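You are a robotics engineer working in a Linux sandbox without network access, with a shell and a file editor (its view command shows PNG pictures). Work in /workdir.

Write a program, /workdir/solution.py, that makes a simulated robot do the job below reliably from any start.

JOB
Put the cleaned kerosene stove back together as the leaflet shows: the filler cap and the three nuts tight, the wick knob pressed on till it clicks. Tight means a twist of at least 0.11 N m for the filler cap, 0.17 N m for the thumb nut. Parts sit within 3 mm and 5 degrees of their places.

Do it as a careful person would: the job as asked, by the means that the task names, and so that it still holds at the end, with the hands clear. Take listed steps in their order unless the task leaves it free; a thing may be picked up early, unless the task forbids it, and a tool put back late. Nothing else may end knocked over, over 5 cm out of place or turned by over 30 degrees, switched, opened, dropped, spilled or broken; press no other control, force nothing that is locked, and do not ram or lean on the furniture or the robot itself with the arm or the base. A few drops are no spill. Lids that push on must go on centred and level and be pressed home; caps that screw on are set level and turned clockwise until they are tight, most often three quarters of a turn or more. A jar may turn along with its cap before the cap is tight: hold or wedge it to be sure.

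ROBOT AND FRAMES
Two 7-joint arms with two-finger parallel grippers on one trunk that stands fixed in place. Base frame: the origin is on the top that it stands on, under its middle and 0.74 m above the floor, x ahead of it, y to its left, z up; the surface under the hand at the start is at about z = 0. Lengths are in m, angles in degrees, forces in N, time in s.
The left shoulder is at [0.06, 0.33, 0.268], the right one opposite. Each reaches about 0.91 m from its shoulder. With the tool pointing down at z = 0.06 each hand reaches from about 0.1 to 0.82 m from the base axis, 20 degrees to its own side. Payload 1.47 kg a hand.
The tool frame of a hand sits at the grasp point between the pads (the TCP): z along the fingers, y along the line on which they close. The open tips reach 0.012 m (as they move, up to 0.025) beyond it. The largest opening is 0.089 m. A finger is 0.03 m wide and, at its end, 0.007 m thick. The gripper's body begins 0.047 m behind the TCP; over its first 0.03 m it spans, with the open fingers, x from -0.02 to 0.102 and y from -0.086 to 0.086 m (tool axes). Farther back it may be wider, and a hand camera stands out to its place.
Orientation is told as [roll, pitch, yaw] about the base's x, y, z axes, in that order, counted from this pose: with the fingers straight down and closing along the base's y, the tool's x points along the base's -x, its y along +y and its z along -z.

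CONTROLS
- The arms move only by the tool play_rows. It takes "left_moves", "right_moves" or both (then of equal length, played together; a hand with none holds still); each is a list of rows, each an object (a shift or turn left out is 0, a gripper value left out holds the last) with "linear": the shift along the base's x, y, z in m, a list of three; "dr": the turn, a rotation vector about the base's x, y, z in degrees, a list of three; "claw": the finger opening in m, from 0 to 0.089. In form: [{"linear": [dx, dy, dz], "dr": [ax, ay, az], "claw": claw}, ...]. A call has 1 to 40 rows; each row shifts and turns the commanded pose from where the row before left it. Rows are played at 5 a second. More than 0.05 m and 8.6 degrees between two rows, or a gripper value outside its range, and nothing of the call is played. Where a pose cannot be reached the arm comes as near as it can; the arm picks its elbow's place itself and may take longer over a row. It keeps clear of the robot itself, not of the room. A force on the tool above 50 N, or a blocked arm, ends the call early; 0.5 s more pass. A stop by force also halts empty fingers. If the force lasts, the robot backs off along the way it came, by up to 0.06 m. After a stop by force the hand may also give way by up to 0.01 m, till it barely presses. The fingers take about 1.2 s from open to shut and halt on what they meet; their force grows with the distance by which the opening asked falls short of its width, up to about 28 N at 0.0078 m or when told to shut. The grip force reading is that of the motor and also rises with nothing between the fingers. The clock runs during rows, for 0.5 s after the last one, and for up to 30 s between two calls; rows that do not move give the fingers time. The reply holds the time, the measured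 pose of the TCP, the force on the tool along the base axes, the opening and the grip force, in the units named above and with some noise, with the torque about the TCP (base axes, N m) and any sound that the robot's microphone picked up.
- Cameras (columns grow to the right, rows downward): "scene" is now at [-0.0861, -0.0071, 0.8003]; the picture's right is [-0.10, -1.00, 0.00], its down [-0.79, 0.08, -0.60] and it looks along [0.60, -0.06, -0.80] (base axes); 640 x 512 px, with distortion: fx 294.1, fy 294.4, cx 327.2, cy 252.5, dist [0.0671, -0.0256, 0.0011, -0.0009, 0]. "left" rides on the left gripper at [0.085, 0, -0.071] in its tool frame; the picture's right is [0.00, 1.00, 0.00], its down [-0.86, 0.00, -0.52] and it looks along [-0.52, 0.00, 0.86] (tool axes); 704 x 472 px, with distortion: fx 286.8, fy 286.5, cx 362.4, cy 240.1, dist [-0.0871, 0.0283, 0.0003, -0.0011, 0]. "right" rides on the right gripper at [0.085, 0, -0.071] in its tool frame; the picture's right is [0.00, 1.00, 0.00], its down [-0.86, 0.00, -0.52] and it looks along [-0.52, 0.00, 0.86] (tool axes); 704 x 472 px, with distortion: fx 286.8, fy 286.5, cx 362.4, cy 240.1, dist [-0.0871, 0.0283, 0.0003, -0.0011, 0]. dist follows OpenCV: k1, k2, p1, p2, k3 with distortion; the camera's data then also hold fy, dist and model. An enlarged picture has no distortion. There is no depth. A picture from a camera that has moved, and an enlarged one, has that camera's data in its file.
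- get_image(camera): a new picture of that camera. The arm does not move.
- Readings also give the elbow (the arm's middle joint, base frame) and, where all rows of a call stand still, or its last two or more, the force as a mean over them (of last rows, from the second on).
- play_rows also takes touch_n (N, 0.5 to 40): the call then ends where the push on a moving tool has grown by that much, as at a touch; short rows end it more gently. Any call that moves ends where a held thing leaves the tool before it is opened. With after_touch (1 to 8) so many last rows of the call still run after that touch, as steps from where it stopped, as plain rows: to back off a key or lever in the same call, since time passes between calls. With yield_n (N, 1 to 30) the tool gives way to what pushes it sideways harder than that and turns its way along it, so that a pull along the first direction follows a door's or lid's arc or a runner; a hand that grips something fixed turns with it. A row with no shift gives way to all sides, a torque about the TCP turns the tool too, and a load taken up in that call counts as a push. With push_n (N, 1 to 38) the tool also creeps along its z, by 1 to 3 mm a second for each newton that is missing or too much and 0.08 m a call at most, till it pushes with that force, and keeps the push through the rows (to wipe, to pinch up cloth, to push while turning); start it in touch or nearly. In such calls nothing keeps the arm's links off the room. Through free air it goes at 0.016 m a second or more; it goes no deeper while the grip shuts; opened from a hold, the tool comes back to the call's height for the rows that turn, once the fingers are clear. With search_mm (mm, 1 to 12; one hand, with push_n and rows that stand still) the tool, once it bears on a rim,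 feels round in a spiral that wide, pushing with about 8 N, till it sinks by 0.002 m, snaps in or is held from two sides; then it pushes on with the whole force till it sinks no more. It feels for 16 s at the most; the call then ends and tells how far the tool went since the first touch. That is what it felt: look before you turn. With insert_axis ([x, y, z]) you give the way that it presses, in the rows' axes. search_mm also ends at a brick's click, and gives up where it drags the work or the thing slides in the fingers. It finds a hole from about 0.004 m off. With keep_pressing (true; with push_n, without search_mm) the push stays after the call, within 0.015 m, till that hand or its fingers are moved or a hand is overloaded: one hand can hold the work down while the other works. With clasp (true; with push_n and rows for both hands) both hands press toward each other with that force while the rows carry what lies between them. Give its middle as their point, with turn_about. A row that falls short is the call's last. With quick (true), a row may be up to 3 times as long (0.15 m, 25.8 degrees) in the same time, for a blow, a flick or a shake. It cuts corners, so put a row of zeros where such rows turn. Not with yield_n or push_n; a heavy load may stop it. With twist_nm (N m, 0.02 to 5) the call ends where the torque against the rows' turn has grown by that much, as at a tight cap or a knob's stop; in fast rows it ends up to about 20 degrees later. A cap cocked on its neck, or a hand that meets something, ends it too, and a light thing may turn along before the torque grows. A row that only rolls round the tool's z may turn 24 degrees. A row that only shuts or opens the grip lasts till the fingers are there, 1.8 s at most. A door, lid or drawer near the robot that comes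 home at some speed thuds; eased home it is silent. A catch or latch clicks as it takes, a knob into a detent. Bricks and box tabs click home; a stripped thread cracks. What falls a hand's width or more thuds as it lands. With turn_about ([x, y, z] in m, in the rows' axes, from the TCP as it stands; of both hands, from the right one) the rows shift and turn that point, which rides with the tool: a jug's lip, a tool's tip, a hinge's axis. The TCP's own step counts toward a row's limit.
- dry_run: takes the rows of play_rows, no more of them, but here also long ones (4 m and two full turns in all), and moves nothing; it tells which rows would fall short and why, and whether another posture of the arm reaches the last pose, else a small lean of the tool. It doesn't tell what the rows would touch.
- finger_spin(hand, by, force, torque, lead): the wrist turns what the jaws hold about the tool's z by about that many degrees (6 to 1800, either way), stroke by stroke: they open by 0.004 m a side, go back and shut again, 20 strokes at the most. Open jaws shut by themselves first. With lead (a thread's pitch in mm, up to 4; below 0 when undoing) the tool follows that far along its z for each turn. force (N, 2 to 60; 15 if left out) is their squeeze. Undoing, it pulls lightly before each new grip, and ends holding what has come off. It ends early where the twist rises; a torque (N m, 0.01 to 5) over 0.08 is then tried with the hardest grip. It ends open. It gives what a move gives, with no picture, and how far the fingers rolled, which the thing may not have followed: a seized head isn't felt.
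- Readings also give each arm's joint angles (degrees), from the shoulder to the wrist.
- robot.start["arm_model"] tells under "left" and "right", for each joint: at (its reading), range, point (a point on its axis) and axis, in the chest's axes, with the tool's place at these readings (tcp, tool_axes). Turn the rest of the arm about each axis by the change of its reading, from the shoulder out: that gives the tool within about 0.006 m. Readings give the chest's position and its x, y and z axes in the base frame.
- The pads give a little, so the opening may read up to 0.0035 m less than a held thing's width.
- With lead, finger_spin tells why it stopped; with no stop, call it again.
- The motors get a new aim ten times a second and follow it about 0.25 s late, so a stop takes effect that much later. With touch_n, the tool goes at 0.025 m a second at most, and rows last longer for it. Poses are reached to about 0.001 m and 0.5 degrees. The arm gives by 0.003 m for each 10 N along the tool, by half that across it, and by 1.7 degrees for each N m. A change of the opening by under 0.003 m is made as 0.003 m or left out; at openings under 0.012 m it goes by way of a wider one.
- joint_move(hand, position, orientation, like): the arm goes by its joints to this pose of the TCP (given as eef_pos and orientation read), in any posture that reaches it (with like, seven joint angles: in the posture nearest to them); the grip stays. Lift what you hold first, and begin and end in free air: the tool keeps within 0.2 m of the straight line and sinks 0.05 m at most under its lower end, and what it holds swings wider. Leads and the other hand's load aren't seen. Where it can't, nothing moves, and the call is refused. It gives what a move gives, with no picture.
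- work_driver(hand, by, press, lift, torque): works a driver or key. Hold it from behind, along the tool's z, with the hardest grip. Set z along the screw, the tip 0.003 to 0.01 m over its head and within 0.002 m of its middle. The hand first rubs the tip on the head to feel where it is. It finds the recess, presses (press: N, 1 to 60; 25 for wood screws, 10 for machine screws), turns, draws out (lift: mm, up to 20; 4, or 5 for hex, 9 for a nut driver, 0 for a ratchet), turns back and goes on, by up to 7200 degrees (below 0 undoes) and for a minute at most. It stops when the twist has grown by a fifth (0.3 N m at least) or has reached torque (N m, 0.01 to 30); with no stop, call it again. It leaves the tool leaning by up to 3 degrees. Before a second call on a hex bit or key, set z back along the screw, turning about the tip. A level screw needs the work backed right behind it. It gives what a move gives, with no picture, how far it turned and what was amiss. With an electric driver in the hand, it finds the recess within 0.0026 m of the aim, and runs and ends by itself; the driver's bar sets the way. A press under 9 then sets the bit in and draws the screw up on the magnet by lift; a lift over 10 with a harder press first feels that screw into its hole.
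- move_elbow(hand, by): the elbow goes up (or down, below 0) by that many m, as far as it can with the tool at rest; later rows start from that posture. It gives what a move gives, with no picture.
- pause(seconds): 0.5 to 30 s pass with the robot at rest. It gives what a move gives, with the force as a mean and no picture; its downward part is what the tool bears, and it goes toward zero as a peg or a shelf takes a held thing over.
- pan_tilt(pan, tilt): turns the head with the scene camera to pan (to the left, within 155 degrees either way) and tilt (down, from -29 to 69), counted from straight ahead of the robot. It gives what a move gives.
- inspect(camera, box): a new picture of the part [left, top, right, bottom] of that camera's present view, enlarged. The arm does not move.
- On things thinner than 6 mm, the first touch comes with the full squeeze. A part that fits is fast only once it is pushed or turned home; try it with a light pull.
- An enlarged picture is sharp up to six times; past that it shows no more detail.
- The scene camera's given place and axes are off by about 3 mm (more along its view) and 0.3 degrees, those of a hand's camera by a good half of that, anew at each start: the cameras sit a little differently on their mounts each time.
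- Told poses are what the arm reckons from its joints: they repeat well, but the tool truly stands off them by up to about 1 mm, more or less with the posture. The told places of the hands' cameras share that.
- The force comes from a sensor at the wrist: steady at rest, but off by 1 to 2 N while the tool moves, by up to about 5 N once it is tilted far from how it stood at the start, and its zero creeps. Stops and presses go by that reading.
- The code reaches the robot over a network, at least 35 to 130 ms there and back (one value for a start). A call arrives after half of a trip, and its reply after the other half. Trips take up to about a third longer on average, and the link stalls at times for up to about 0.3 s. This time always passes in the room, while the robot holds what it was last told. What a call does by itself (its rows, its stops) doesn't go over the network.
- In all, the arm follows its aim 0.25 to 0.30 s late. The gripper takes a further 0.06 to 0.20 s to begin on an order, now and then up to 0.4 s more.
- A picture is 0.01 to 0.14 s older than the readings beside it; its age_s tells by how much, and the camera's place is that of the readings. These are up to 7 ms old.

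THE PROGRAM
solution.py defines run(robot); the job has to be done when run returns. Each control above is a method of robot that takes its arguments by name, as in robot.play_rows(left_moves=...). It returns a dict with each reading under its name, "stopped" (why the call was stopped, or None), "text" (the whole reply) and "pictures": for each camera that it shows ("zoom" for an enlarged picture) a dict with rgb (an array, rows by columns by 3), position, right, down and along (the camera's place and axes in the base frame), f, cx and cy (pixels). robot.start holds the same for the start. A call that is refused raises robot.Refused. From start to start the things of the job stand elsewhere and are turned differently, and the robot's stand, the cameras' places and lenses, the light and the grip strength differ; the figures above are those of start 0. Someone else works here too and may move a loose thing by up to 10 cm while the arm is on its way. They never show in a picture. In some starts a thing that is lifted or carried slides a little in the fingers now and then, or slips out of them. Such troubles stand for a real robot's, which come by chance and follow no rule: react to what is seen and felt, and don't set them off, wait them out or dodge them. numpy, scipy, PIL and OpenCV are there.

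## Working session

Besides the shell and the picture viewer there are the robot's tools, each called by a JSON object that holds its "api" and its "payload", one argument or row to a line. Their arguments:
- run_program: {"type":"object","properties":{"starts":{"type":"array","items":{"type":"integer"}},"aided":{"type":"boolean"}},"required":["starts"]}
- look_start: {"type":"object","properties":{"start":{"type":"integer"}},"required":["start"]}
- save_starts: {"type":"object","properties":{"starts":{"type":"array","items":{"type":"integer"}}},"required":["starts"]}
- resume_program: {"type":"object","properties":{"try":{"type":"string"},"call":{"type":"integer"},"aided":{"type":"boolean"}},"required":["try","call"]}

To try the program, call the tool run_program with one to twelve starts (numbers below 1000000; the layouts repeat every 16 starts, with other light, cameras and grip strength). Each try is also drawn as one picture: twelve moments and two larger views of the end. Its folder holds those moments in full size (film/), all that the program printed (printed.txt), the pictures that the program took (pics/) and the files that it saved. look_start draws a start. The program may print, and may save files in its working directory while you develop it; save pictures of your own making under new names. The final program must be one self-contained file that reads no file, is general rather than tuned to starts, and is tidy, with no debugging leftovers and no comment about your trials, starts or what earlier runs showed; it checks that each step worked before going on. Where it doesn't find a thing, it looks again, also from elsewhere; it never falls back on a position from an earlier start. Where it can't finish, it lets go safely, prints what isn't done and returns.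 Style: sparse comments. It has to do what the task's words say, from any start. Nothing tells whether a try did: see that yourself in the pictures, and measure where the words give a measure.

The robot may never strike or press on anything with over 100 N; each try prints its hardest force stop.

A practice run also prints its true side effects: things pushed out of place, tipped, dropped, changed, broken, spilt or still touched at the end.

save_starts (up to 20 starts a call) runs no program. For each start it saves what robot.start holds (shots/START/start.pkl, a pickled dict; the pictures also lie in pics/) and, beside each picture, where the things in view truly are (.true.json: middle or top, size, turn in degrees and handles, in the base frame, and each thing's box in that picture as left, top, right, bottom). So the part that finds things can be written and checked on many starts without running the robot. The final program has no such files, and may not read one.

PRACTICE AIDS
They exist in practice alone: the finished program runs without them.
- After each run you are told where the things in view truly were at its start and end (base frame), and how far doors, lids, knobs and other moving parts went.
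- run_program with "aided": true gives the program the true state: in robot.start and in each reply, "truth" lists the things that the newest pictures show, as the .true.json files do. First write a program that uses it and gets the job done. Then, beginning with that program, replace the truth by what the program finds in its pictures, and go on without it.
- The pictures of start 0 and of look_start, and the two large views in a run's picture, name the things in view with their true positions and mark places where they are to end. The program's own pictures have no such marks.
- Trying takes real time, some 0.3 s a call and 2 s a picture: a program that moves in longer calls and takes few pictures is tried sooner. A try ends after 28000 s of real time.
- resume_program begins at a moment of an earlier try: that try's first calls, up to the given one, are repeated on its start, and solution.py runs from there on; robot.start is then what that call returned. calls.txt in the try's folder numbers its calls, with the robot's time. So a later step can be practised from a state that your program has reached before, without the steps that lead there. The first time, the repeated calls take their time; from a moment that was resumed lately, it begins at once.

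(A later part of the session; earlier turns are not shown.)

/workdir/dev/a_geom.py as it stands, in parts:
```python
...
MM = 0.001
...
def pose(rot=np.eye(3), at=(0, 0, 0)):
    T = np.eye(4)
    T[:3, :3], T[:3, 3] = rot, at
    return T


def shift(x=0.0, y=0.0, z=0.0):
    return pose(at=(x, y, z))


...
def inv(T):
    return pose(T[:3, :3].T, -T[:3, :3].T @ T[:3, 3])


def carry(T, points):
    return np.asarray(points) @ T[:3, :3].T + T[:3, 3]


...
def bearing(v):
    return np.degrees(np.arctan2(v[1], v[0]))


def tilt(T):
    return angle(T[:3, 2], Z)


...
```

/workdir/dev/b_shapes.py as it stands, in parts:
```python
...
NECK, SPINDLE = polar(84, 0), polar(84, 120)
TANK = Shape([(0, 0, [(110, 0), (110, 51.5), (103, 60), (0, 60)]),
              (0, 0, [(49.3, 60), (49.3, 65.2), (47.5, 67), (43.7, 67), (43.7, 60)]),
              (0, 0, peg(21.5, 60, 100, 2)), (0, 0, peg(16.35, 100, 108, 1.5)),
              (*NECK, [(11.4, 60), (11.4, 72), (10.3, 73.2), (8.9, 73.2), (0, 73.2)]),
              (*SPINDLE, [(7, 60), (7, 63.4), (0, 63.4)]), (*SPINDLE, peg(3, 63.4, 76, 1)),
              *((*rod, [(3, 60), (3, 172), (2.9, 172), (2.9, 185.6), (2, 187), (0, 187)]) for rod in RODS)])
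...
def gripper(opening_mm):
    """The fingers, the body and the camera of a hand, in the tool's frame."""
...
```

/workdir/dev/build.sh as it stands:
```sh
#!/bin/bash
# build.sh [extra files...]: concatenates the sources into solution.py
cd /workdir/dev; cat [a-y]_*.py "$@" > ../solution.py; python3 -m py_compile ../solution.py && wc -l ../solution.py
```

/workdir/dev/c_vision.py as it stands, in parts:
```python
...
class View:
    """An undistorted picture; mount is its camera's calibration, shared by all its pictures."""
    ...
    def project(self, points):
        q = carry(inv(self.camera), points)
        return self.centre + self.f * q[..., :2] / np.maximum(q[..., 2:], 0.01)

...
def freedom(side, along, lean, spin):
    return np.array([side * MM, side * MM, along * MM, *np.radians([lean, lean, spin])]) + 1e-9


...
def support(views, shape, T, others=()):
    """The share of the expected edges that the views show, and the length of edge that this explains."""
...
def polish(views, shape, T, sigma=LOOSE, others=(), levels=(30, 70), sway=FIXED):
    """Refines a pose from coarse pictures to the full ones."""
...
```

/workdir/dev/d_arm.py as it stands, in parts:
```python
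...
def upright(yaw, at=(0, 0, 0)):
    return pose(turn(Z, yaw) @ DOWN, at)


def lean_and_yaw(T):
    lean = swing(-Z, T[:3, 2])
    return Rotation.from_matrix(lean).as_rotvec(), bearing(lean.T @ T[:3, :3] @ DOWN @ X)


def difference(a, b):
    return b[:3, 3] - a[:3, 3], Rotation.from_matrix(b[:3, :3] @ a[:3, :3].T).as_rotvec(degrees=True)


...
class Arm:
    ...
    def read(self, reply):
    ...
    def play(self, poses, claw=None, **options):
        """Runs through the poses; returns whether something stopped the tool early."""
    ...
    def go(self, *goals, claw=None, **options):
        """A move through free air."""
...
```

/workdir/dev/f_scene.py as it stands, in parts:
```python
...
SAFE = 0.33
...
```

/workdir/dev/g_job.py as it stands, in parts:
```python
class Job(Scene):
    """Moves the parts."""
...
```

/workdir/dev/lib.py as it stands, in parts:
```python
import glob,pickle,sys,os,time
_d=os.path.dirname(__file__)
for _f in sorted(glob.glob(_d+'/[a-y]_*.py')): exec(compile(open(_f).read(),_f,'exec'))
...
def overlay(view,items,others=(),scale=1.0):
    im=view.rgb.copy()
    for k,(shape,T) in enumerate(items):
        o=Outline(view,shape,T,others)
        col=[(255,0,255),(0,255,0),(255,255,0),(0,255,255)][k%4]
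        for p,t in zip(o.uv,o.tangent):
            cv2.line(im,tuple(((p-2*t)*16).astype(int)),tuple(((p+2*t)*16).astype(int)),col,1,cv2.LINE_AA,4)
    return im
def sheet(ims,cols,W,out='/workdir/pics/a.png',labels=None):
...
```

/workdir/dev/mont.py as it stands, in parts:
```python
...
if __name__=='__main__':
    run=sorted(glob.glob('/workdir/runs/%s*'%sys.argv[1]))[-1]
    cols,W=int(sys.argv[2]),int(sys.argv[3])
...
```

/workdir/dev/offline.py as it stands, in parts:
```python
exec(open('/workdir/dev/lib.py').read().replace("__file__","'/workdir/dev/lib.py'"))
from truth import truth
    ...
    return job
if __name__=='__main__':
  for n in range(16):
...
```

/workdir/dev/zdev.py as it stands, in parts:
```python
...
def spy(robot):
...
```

View /workdir/pics/a.png

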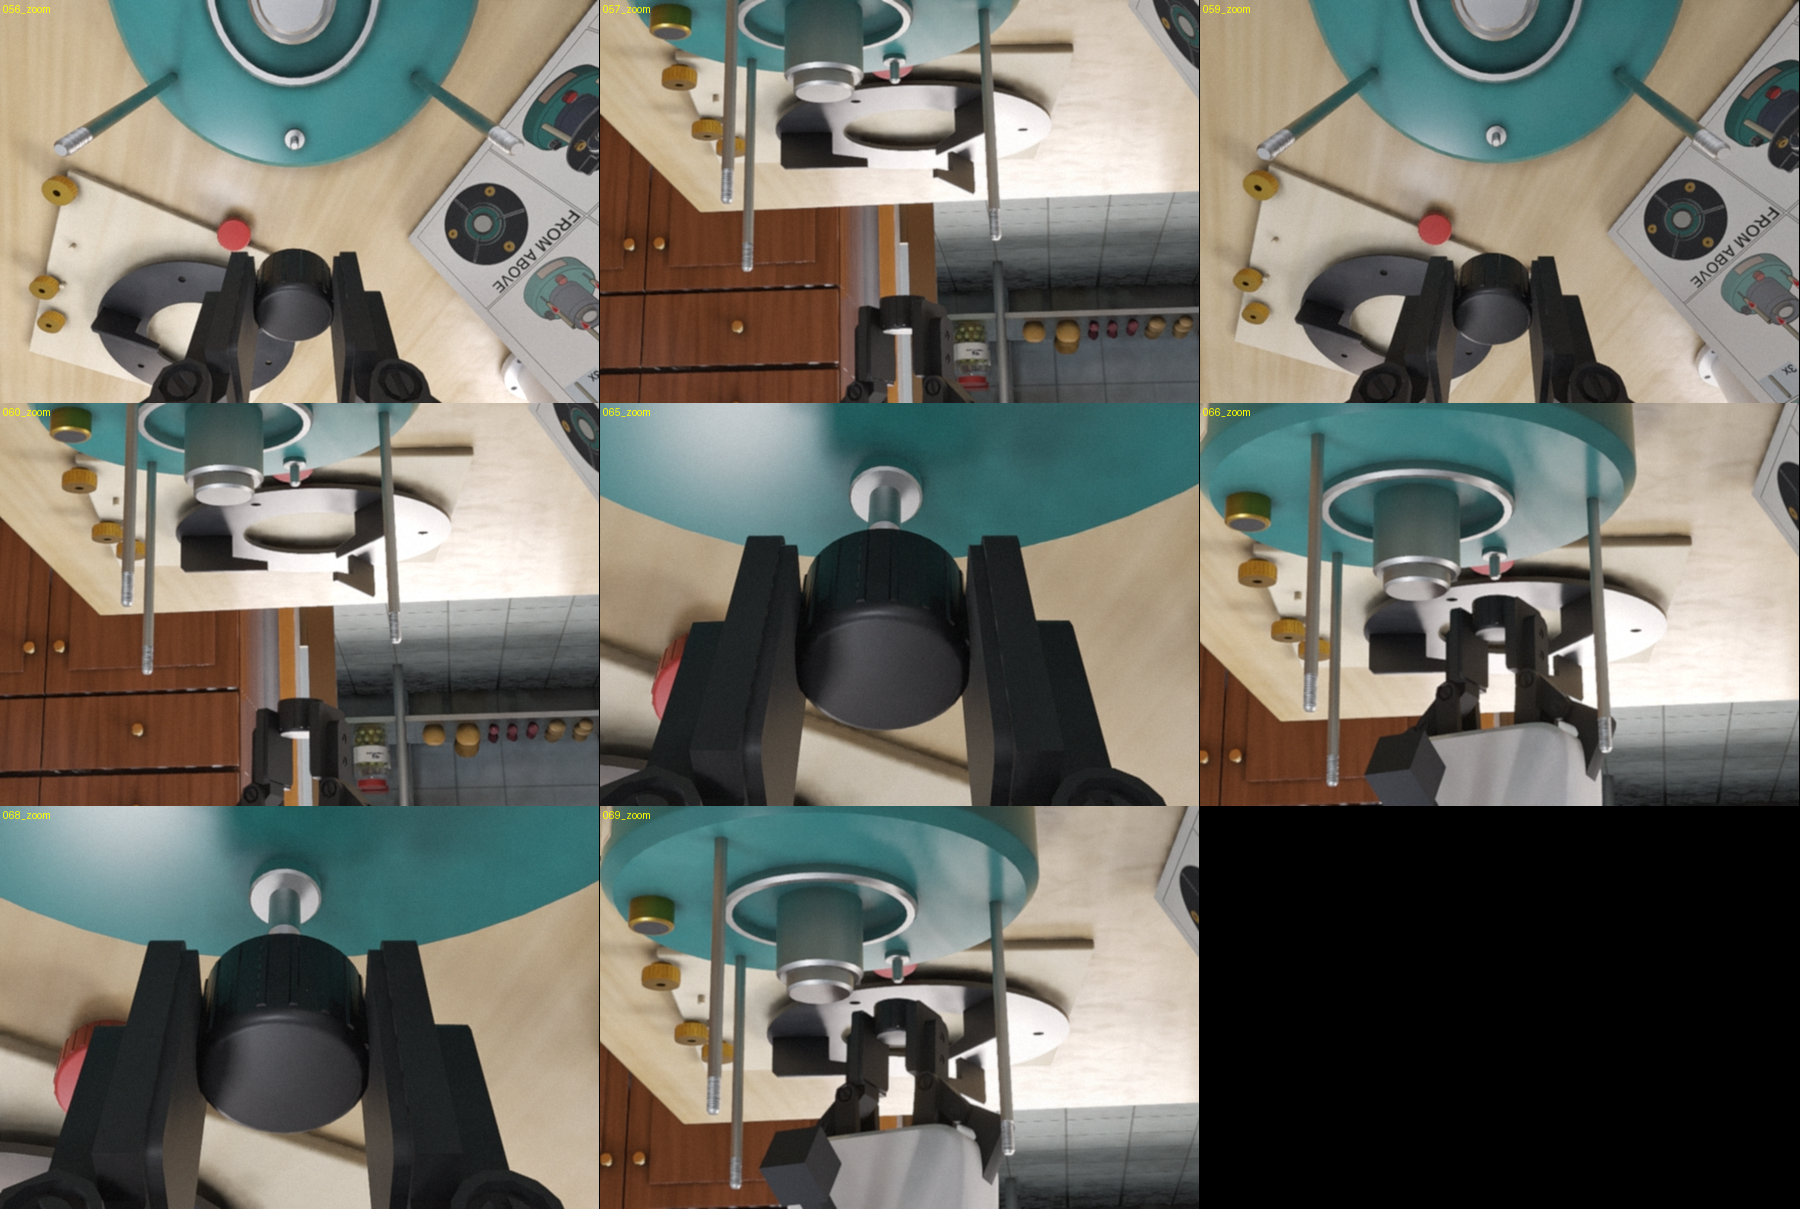

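```bash
cd /workdir/dev; cat > replay.py <<'E'
exec(open('/workdir/dev/lib.py').read().replace("__file__","'/workdir/dev/lib.py'"))
import json
class Run:
    def __init__(s,name):
        s.dir=sorted(glob.glob('/workdir/runs/%s*'%name))[-1]
        d=pickle.load(open(s.dir+'/log.pkl','rb')); s.fits=d['fits'] or []; s.log=d
        files=sorted(glob.glob(s.dir+'/pics/*_zoom.png'),key=lambda f:int(f.split('/')[-1].split('_')[0]))
        s.meta={m['n']:(m,f) for m,f in zip(d['views'],files)}
    def view(s,n,mount=None):
        m,f=s.meta[n]; j=json.load(open(f[:-3]+'json')); j['rgb']=cv2.imread(f)[...,::-1].copy()
        hands=[[(sh,P) for sh in gripper(round(o/MM))] for P,o in m['poses']]
        v=View(j,m['mount'].copy() if mount is None else mount.copy(),hands[0][:2]+hands[1]); v.n=n; v.arm=m['arm']; v.tool,v.opening=m['poses'][0]
        return v
    def fit(s,name,n):
        for k,vs,T0,T,oth in s.fits[::-1]:
            if k==name and n in [a for a,_ in vs]:
                return [s.view(a,m) for a,m in vs],globals()[k],T0,T,[(globals()[a],P) for a,P in oth]
    def show(s,ns,cols=2,W=704,crop=None):
        ims=[]
        for n in ns:
            im=None
            for k,vs,T0,T,oth in s.fits:
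                for a,m in vs:
                    if a==n:
                        v=s.view(a,m)
                        if im is not None: v.rgb=im
                        im=overlay(v,[(globals()[k],T)],[(globals()[a],P) for a,P in oth])
            ims.append(im if im is not None else s.view(n).rgb)
        sheet(ims,cols,W,labels=ns)
if __name__=='__main__':
    Run(sys.argv[1]).show([int(a) for a in sys.argv[4:]],int(sys.argv[2]),int(sys.argv[3]))
E
python3 replay.py 010 2 800 40 47 54 55
```

```text
(no output)
```

View /workdir/pics/a.png

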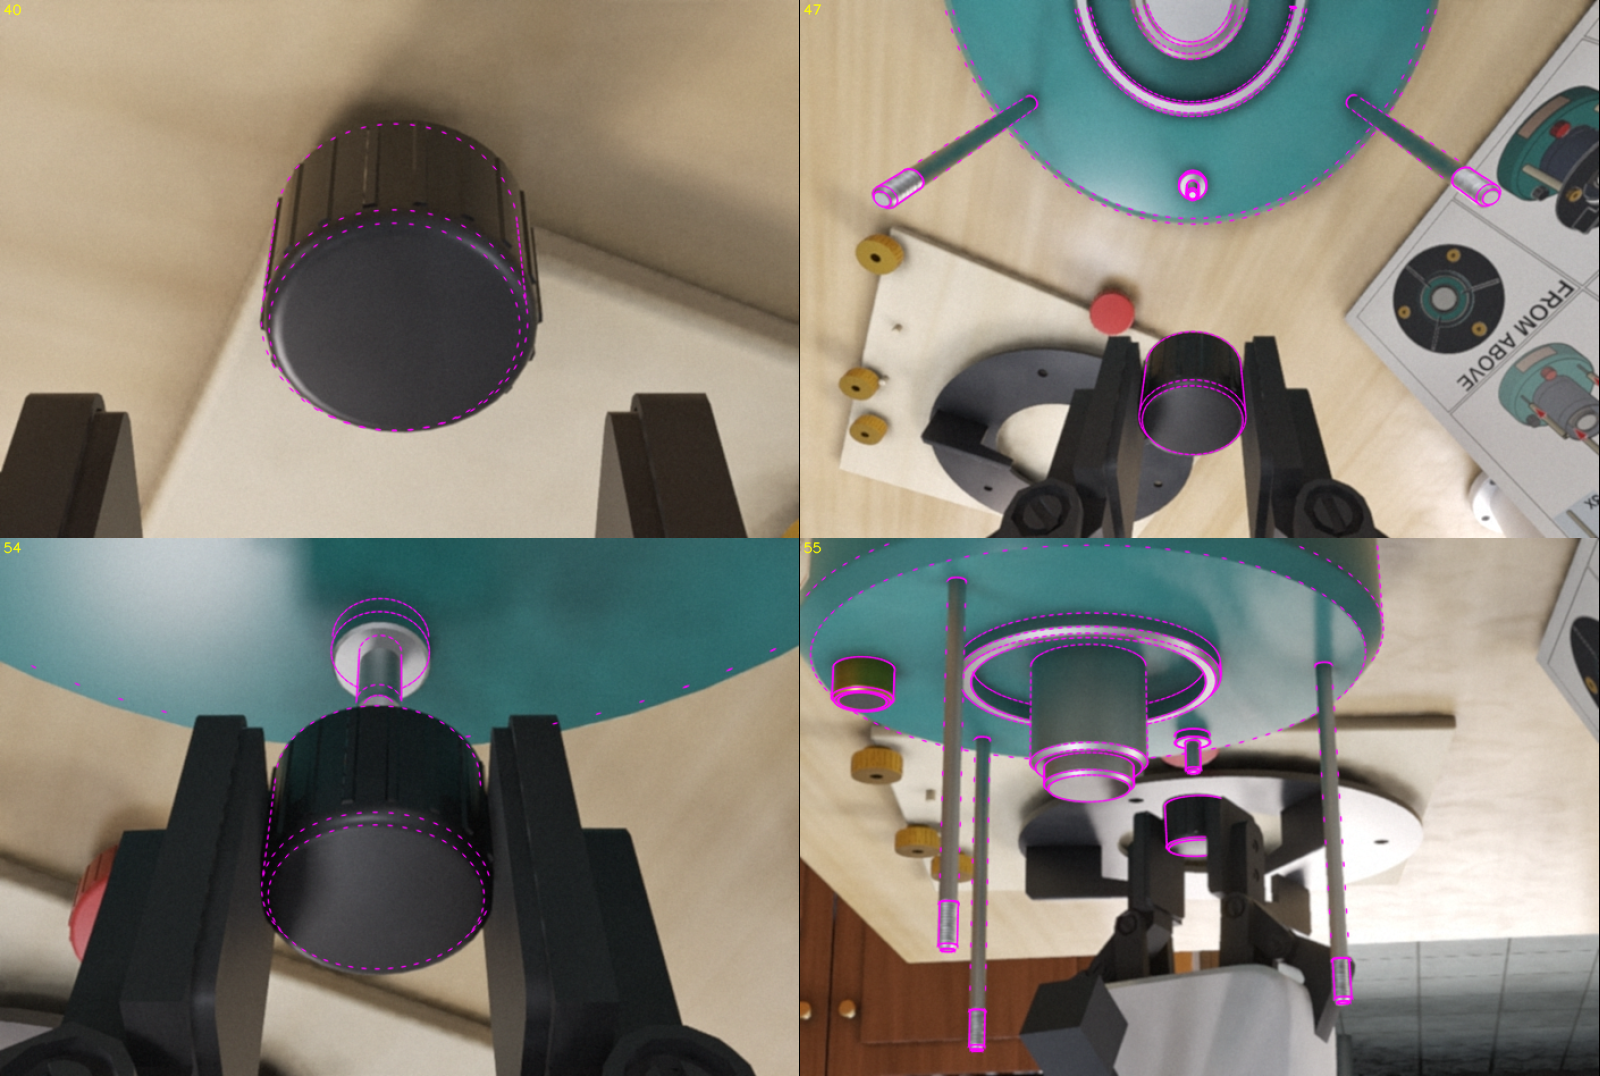

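```bash
cd /workdir/dev; cat > t1.py <<'E'
exec(open('/workdir/dev/replay.py').read().split("if __name__")[0])
R=Run('010')
print([(n,m['arm'][0]) for n,(m,f) in R.meta.items()])
_,_,T0,_,_=R.fit('TANK',47)
print(T0[:3,3]*1e3,bearing(T0[:3,0]))
for n in (47,50,54,57,60,63):
    vs,sh,_,T,oth=R.fit('TANK',n)
    A=polish(vs,TANK,T0,freedom(2,0,0,1),oth,levels=(100,150,300))
    B=polish(vs,TANK,A,freedom(5,5,1,1),oth,levels=(150,300))
    print(n,T[:3,3]*1e3,A[:3,3]*1e3,round(bearing(A[:3,0]),2),support(vs,TANK,A,oth)[0].round(2),'free',B[:3,3]*1e3,tilt(B).round(2),support(vs,TANK,B,oth)[0].round(2))
ims=[]
for n in (55,58,54):
    vs,sh,_,T,oth=R.fit('TANK',n); v=vs[0]
    if n==54: T=T0
    uv=v.project(carry(T,np.r_[SPINDLE*MM,0.068])).astype(int); h=30 if n!=54 else 80
    for im in (v.rgb,):
        c=im[uv[1]-h:uv[1]+h,uv[0]-h:uv[0]+h]; k=400/(2*h)
        w=copy.copy(v); w.show(cv2.resize(c,None,fx=k,fy=k,interpolation=cv2.INTER_CUBIC),v.f*k,(v.centre-uv+h+.5)*k-.5)
        ims+= [w.rgb,overlay(w,[(TANK,T)],oth)]
cv2.imwrite('/workdir/pics/a.png',np.vstack([np.hstack(ims[0::2]),np.hstack(ims[1::2])])[...,::-1])
E
python3 t1.py
```

```text
[(4, 'l'), (6, 'l'), (8, 'l'), (10, 'l'), (12, 'l'), (13, 'l'), (14, 'l'), (15, 'l'), (16, 'l'), (17, 'l'), (18, 'l'), (21, 'r'), (23, 'r'), (25, 'r'), (27, 'r'), (29, 'r'), (30, 'r'), (31, 'r'), (32, 'r'), (33, 'r'), (34, 'r'), (35, 'r'), (36, 'r'), (37, 'r'), (40, 'l'), (41, 'r'), (47, 'l'), (48, 'r'), (50, 'l'), (51, 'r'), (54, 'l'), (55, 'r'), (57, 'l'), (58, 'r'), (60, 'l'), (61, 'r'), (63, 'l'), (64, 'r')]
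[507.08    70.5156   0.    ] -8.737728686351826
47 [508.1029  70.3928   0.    ] [508.1029  70.3928   0.    ] -8.66 0.65 free [507.7046  69.9699   0.0739] 0.43 0.71
50 [507.9825  69.7031   0.    ] [507.9786  69.7057   0.    ] -8.73 0.7 free [508.0383  69.42     0.4442] 0.11 0.7
54 [507.9834  69.3532   0.    ] [507.5093  71.0466   0.    ] -8.63 0.8 free [507.707   70.8276   0.3838] 0.1 0.77
57 [508.1358  68.9224   0.    ] [507.8289  70.8396   0.    ] -8.63 0.76 free [507.9733  70.7275   0.203 ] 0.15 0.77
60 [508.1661  68.9174   0.    ] [507.6567  70.9827   0.    ] -8.7 0.81 free [507.77    70.9133   0.1373] 0.12 0.81
63 [508.1562  68.925    0.    ] [507.6417  70.906   -0.    ] -8.63 0.79 free [507.6045  71.1539  -0.3297] 0.12 0.79
```

```bash
cd /workdir/dev; cat > t1.py <<'E'
exec(open('/workdir/dev/replay.py').read().split("if __name__")[0])
R=Run('010')
for n,(m,f) in R.meta.items():
    if m['arm']=='left':
        E=inv(m['poses'][0][0])@m['told']
        if n==4: E0=E
        d=difference(E0,E); print(n,(d[0]*1e3).round(2),d[1].round(2),json.load(open(f[:-3]+'json')).get('age_s'),m['poses'][0][0][:3,3])
E
python3 t1.py; grep -n '^  #\(4[0-9]\) ' ../runs/010_start4/printed.txt | cut -c1-200
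```

```text
4 [0. 0. 0.] [0. 0. 0.] 0.094 [0.5098 0.0718 0.2504]
6 [-1.23 -0.26 -0.  ] [ 0.04 -0.04 -0.01] 0.094 [0.5093 0.0716 0.2503]
8 [-1.08 -0.93 -0.1 ] [ 0.3   0.   -0.17] 0.101 [0.5093 0.0714 0.2507]
10 [ 0.22 -0.18  0.95] [ 0.06 -0.26  0.04] 0.09 [0.5301 0.2159 0.3302]
12 [-0.35 -1.04 -0.1 ] [ 0.18  0.06 -0.02] 0.087 [0.5301 0.4361 0.3304]
13 [-0.25 -1.04 -0.1 ] [ 0.18  0.07 -0.01] 0.103 [0.5301 0.4361 0.3304]
14 [-0.15 -1.04 -0.1 ] [0.18 0.08 0.03] 0.087 [0.5301 0.4361 0.3304]
15 [-0.24 -0.94 -0.  ] [0.19 0.08 0.09] 0.107 [0.5301 0.4361 0.3304]
16 [-0.35 -0.94 -0.1 ] [0.19 0.08 0.11] 0.11 [0.5301 0.4361 0.3304]
17 [-0.35 -0.94 -0.1 ] [0.19 0.08 0.11] 0.106 [0.5301 0.4361 0.3304]
18 [-0.35 -0.94 -0.1 ] [0.19 0.08 0.11] 0.08 [0.5301 0.4361 0.3304]
40 [-0.91 -1.03  0.36] [ 0.13 -0.07 -0.09] 0.084 [0.6776 0.525  0.0792]
47 [-0.91 -0.68 -0.  ] [-0.03 -0.   -0.06] 0.09 [0.4767 0.149  0.2331]
50 [-0.63 -0.3  -0.07] [ 0.07 -0.05 -0.1 ] 0.11 [0.4784 0.148  0.2332]
54 [-1.    0.03 -0.45] [ 0.04  0.01 -0.05] 0.096 [0.4782 0.1475 0.1191]
57 [-0.88 -0.21 -0.02] [-0.01 -0.04 -0.06] 0.079 [0.4794 0.146  0.1199]
60 [-0.85 -0.17 -0.27] [ 0.06 -0.06 -0.03] 0.106 [0.4788 0.1469 0.1175]
63 [-1.04 -0.16 -0.09] [ 0.03 -0.01 -0.11] 0.079 [0.4784 0.1462 0.1193]
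34:  #42 l n1  [676.8, 525.3, 66.1] [-0.4, -1.5, -163.4] F [-0.4, 0.3, 0.3] T [-0.05, -0.05, 0.0] w 0.0349 0.0  
35:  #43 l n8 {'touch_n': 4} [676.9, 525.5, 37.9] [-0.4, -1.5, -163.4] F [-0.3, 0.2, 0.1] T [-0.04, -0.05, 0.0] w 0.0349 0.1  
36:  #44 l n1  [676.9, 525.5, 37.8] [-0.4, -1.5, -163.4] F [-0.3, 0.2, 0.2] T [-0.03, -0.05, 0.01] w 0.026 27.8  
37:  #45 l n9 {'touch_n': 20} [676.3, 525.8, 77.2] [-0.4, -1.5, -163.4] F [-0.4, 0.9, -0.1] T [-0.14, -0.06, 0.0] w 0.026 27.7  
38:  #46 l n11  [476.7, 149.0, 233.1] [0.2, 0.1, 111.2] F [0.2, 0.9, 0.2] T [-0.14, 0.02, -0.03] w 0.026 28.1  
42:  #49 l n1  [478.4, 148.0, 233.2] [0.0, -2.4, 111.2] F [-0.2, 0.1, -0.2] T [-0.04, -0.04, -0.01] w 0.026 27.9  
```

```bash
cd /workdir/dev; cat > zexp.py <<'E'


def run(robot):
    robot = spy(robot)
    job = Job(robot)
    arm = job.arms[0]
    P = lambda s=0.5: arm.read(robot.pause(seconds=s)) and print('      pause', arm.pose[:3, 3] * 1e3, lean_and_yaw(arm.pose)[0] * 57.3, arm.force, 'err', difference(arm.aim, arm.pose)[0] * 1e3)
    def rows(*d, claw=None, **k):
        r = [dict(linear=[x * MM for x in v]) for v in d]
        if claw is not None: r[0]['claw'] = claw
        arm.read(robot.play_rows(left_moves=r, **k))
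        arm.aim = shift(*(np.sum(d, 0) * MM)) @ arm.aim
        print('         err', difference(arm.aim, arm.pose)[0] * 1e3)
    arm.follow = lambda poses, stopped, options: setattr(arm, 'aim', poses[-1])
    job.arms[1].go(upright(270, (0.5, -0.45, SAFE)))
    arm.go(upright(90, (0.5, 0.45, SAFE)), claw=0)
    P(); P(); P()
    arm.go(upright(110, (0.508, 0.07, 0.25)))
    P(); P(); P()
    arm.go(upright(110, (0.508, 0.07, 0.137)))
    P(); P()
    for k in range(7):
        rows((0, 0, -2))
    P(); P(2)
    rows((0, 0, 0))
    rows((0, 0, 0), claw=0.01)
    P()
    rows((1.0, 0, 0)); rows((0, -1.0, 0)); rows((-1.0, 1.0, 0))
    for k in range(3):
        rows((0, 0, 2))
    rows((0, 0, 8))
    P()
    for k in range(4):
        rows((0.3, 0, 0))
    for k in range(4):
        rows((0, -0.3, 0))
    rows((0, 0, -2))
    arm.play([arm.aim] * 30, push_n=30)
    print(arm.said)
    P()
    rows((0, 0, 20))
    P()
E
./build.sh zdev.py zexp.py
```

```text
978 ../solution.py
```

{"api": "run_program", "payload": {
  "starts": [4],
  "aided": true
}}

```text
start 4: the program ran to its end; ended at 54 s after 45 calls; force stops 0; side effects: none; picture: runs/011_start4/film.png
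truly, at the start (base frame, m): kerosene stove tank middle [0.509, 0.071, 0.094], turned 81.0 degrees; wick ring middle [0.636, -0.334, 0.031], turned 41.0 degrees; wick guide middle [0.582, -0.116, 0.027], turned 93.0 degrees; inner flame tube middle [0.566, -0.211, 0.043], turned 93.0 degrees; outer flame tube middle [0.454, -0.12, 0.042], turned 110.0 degrees; stove chimney middle [0.47, -0.345, 0.061], turned 162.0 degrees; stove top plate middle [0.493, 0.421, 0.035], turned 83.0 degrees; spacer post middle [0.654, -0.262, 0.064], turned 93.0 degrees; spacer post middle [0.65, -0.192, 0.064], turned 93.0 degrees; spacer post middle [0.646, -0.122, 0.064], turned 93.0 degrees; filler cap middle [0.494, 0.274, 0.013], turned -140.0 degrees; wick knob middle [0.676, 0.523, 0.017], turned 109.0 degrees; thumb nut middle [0.649, 0.282, 0.015], turned -110.0 degrees; thumb nut middle [0.658, 0.407, 0.015], turned -155.0 degrees; thumb nut middle [0.65, 0.458, 0.015], turned 83.0 degrees; stove leaflet middle [0.216, 0.024, 0.133], turned 84.0 degrees
truly, at the end (base frame, m): kerosene stove tank middle [0.509, 0.071, 0.094], turned 81.0 degrees; wick ring middle [0.636, -0.334, 0.031], turned 41.0 degrees; wick guide middle [0.582, -0.116, 0.027], turned 93.0 degrees; inner flame tube middle [0.566, -0.211, 0.043], turned 93.0 degrees; outer flame tube middle [0.454, -0.12, 0.042], turned 110.0 degrees; stove chimney middle [0.47, -0.345, 0.061], turned 162.0 degrees; stove top plate middle [0.493, 0.421, 0.035], turned 83.0 degrees; spacer post middle [0.654, -0.262, 0.064], turned 93.0 degrees; spacer post middle [0.65, -0.192, 0.064], turned 93.0 degrees; spacer post middle [0.646, -0.122, 0.064], turned 93.0 degrees; filler cap middle [0.494, 0.274, 0.013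], turned -140.0 degrees; wick knob middle [0.676, 0.523, 0.017], turned 109.0 degrees; thumb nut middle [0.649, 0.282, 0.015], turned -110.0 degrees; thumb nut middle [0.658, 0.407, 0.015], turned -155.0 degrees; thumb nut middle [0.65, 0.458, 0.015], turned 83.0 degrees; stove leaflet middle [0.216, 0.024, 0.133], turned 84.0 degrees
0] w 0.0101 0.3  
         err [0.5 0.4 0.2]
  #34 l n1  [508.8, 70.4, 137.2] [0.1, -0.1, 110.0] F [0.1, 0.4, -0.1] T [-0.06, 0.01, 0.0] w 0.0101 0.1  
         err [0.2 0.4 0.2]
  #35 l n1  [508.8, 70.4, 137.2] [0.1, -0.1, 110.0] F [0.1, 0.3, -0.1] T [-0.05, 0.02, 0.0] w 0.0101 0.1  
         err [-0.1  0.4  0.2]
  #36 l n1  [509.7, 70.4, 137.0] [0.1, -0.1, 110.0] F [0.0, 0.5, 0.0] T [-0.08, -0.01, -0.01] w 0.0101 0.0  
         err [0.5 0.4 0. ]
  #37 l n1  [509.6, 70.4, 137.1] [0.1, -0.1, 110.0] F [-0.1, 0.6, 0.0] T [-0.09, -0.02, -0.01] w 0.0101 0.0  
         err [0.4 0.7 0.1]
  #38 l n1  [509.6, 70.4, 137.1] [0.1, -0.1, 110.0] F [-0.1, 0.5, -0.1] T [-0.08, -0.02, -0.01] w 0.0101 0.2  
         err [0.4 1.  0.1]
  #39 l n1  [509.8, 69.2, 136.9] [0.1, -0.1, 110.0] F [-0.2, 0.7, -0.1] T [-0.11, -0.04, -0.02] w 0.0101 0.1  
         err [ 0.6  0.1 -0.1]
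  #40 l n1  [509.8, 69.3, 136.9] [0.1, -0.1, 110.0] F [-0.2, 0.7, -0.1] T [-0.1, -0.03, -0.02] w 0.0101 0.1  
         err [ 0.6  0.5 -0.1]
  #41 l n1  [509.7, 69.4, 135.2] [0.1, -0.1, 110.0] F [-0.6, -0.2, 0.1] T [0.02, -0.09, -0.02] w 0.0101 0.1  
         err [0.5 0.6 0.2]
  #42 l n30 {'push_n': 30} [513.5, 70.3, 132.9] [-0.4, 0.0, 110.4] F [-5.4, 6.9, 28.5] T [0.26, 0.31, -0.01] w 0.0097 0.1  
time_s: 50.8
left_eef_pos: [0.5135, 0.0703, 0.1329]
left_orientation: [-0.4, 0.0, 110.4]
left_wrist_force: [-5.4, 6.9, 28.5]
left_mean force: [-6.54, 6.97, 28.04]
left_torque: [0.26, 0.31, -0.01]
left_gripper_width: 0.0097
left_finger_force: 0.1
left_joint angles: [70.9, 21.9, -44.8, 112.5, 18.9, 52.9, -53.0]
left_elbow: [0.1421, 0.2059, 0.5261]
right_eef_pos: [0.4996, -0.4498, 0.3303]
right_orientation: [-0.1, 0.1, -89.8]
right_wrist_force: [-0.1, 0.2, -0.1]
right_mean force: [-0.07, 0.04, -0.08]
right_torque: [-0.02, 0.0, 0.0]
right_gripper_width: 0.0888
right_finger_force: 0.0
right_joint angles: [16.4, -5.1, -30.2, 105.0, -2.5, 79.6, -103.4]
right_elbow: [0.086, -0.3499, 0.5639]
left joints allow a turn about the tool's z of: [130.0, -250.0]
chest position: [-0.0001, 0.0, 0.2682]
chest axes: [[1.0, 0.0, 0.0005], [0.0, 1.0, 0.0001], [-0.0005, -0.0001, 1.0]]
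head pan, tilt: [3.1, 50.3]
      pause [513.5  70.3 132.9] [ 0.139 -0.375  0.   ] [-5.2  6.9 28.5] err [ 4.3  1.5 -2.1]
  #44 l n1  [509.7, 69.3, 136.4] [-0.1, 0.0, 110.3] F [-0.1, 0.2, 0.0] T [-0.03, -0.02, 0.0] w 0.0097 0.0  
         err [  0.5   0.5 -18.6]
      pause [509.7  69.1 136.5] [ 0.035 -0.094  0.   ] [-0.2  0.3  0. ] err [  0.5   0.3 -18.5]
```

```bash
cd /workdir; head -42 runs/011_start4/printed.txt | cut -c1-150
```

```text
  #1 r n12  [500.1, -450.5, 330.0] [-0.2, 0.2, -89.9] F [-0.4, 0.0, -0.3] T [0.01, -0.05, -0.01] w 0.0888 0.1  
  #2 l n12  [500.2, 451.5, 330.1] [0.2, 0.1, 90.1] F [-0.1, 0.2, 0.1] T [-0.03, -0.02, -0.01] w 0.0 23.0  
      pause [500.4 450.4 330.3] [-0.1  0.2  0. ] [ 0.  -0.2  0.2] err [0.4 0.4 0.3]
      pause [500.5 450.4 330.4] [-0.1  0.2  0. ] [ 0.1 -0.3  0.2] err [0.5 0.4 0.4]
      pause [500.5 450.4 330.4] [-0.1  0.2  0. ] [ 0.  -0.1  0.3] err [0.5 0.4 0.4]
  #6 l n9  [508.2, 69.5, 250.5] [-0.2, -0.2, 110.1] F [0.0, 0.2, -0.2] T [-0.03, -0.03, 0.0] w 0.0 22.4  
      pause [508.1  70.5 250.4] [-0.094 -0.034  0.   ] [-0.1  0.1 -0.2] err [0.1 0.5 0.4]
      pause [508.2  70.5 250.4] [-0.094 -0.034  0.   ] [-0.2  0.1 -0.1] err [0.2 0.5 0.4]
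      pause [508.2  70.5 250.4] [-0.094 -0.034  0.   ] [-0.2  0.   0. ] err [0.2 0.5 0.4]
  #10 l n3  [508.7, 71.3, 137.2] [0.1, 0.1, 110.0] F [0.1, 0.0, 0.3] T [0.0, -0.01, 0.01] w 0.0 22.8  
      pause [508.7  71.  136.9] [-0.094 -0.034  0.   ] [0.1 0.  0.2] err [ 0.7  1.  -0.1]
      pause [508.7  71.  136.9] [-0.094 -0.034  0.   ] [0.2 0.  0.3] err [ 0.7  1.  -0.1]
  #13 l n1  [508.1, 70.1, 134.6] [0.0, 0.1, 110.0] F [-0.2, 0.0, 0.3] T [-0.01, -0.02, -0.01] w 0.0 22.9  
         err [ 0.1  0.1 -0.4]
  #14 l n1  [508.1, 70.2, 133.5] [0.0, 0.1, 110.0] F [-0.1, -0.1, 0.6] T [0.01, -0.03, 0.0] w 0.0 22.3  
         err [0.1 0.2 0.5]
  #15 l n1  [508.6, 70.4, 132.3] [0.0, 0.1, 110.0] F [0.5, -0.2, 1.9] T [0.02, 0.02, 0.0] w 0.0 22.3  
         err [0.6 0.4 1.3]
  #16 l n1  [508.7, 70.3, 132.3] [0.0, 0.0, 110.0] F [-2.1, 0.9, 6.9] T [0.11, 0.05, 0.01] w 0.0 22.6  
         err [0.7 0.3 3.3]
  #17 l n1  [508.7, 70.3, 132.3] [0.0, 0.0, 110.1] F [-3.9, 1.7, 11.2] T [0.21, 0.12, 0.04] w 0.0 22.4  
         err [0.7 0.3 5.3]
  #18 l n1  [508.8, 70.3, 132.3] [0.0, 0.0, 110.1] F [-5.7, 2.6, 15.1] T [0.27, 0.17, 0.04] w 0.0 22.6  
         err [0.8 0.3 7.3]
  #19 l n1  [508.9, 70.3, 132.3] [0.0, 0.0, 110.1] F [-8.0, 3.3, 19.3] T [0.36, 0.22, 0.05] w 0.0 22.5  
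         err [0.9 0.3 9.3]
      pause [509.   70.3 132.3] [ 0. -0.  0.] [-7.9  3.5 19.5] err [1.  0.3 9.3]
      pause [509.1  70.1 132.3] [ 0. -0.  0.] [-8.8  4.3 20.7] err [1.1 0.1 9.3]
  #22 l n1  [509.2, 70.1, 132.3] [0.0, 0.0, 110.1] F [-8.4, 4.1, 19.7] T [0.06, 0.12, 0.07] w 0.0 23.0  
         err [1.2 0.1 9.3]
  #23 l n1  [509.2, 70.3, 133.1] [0.1, 0.0, 110.0] F [-1.6, -0.1, 3.4] T [0.08, -0.07, 0.0] w 0.0097 0.1  
         err [ 1.2  0.3 10.1]
      pause [509.2  70.3 133.1] [-0.034  0.094  0.   ] [-1.7  0.1  3.3] err [ 1.2  0.3 10.1]
  #25 l n1  [510.3, 70.5, 133.0] [0.3, 0.0, 110.1] F [-7.3, 3.4, 20.0] T [0.29, 0.23, -0.02] w 0.0107 2.2  
         err [ 1.3  0.5 10. ]
  #26 l n1  [510.6, 70.6, 133.0] [0.3, 0.0, 110.1] F [-8.4, 4.9, 20.9] T [0.31, 0.33, 0.06] w 0.0107 2.2  
         err [ 1.6  1.6 10. ]
  #27 l n1  [510.6, 70.5, 133.0] [0.1, 0.0, 110.1] F [-7.0, 4.0, 19.9] T [-0.1, 0.09, 0.0] w 0.0105 1.4  
         err [ 2.6  0.5 10. ]
  #28 l n1  [510.4, 70.5, 133.0] [0.0, 0.0, 110.1] F [-3.7, 2.0, 15.0] T [0.24, 0.04, -0.03] w 0.0101 0.7  
         err [2.4 0.5 8. ]
  #29 l n1  [510.4, 70.5, 133.0] [0.0, 0.0, 110.1] F [-1.6, 1.3, 11.1] T [0.15, 0.04, -0.01] w 0.0101 0.6  
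```

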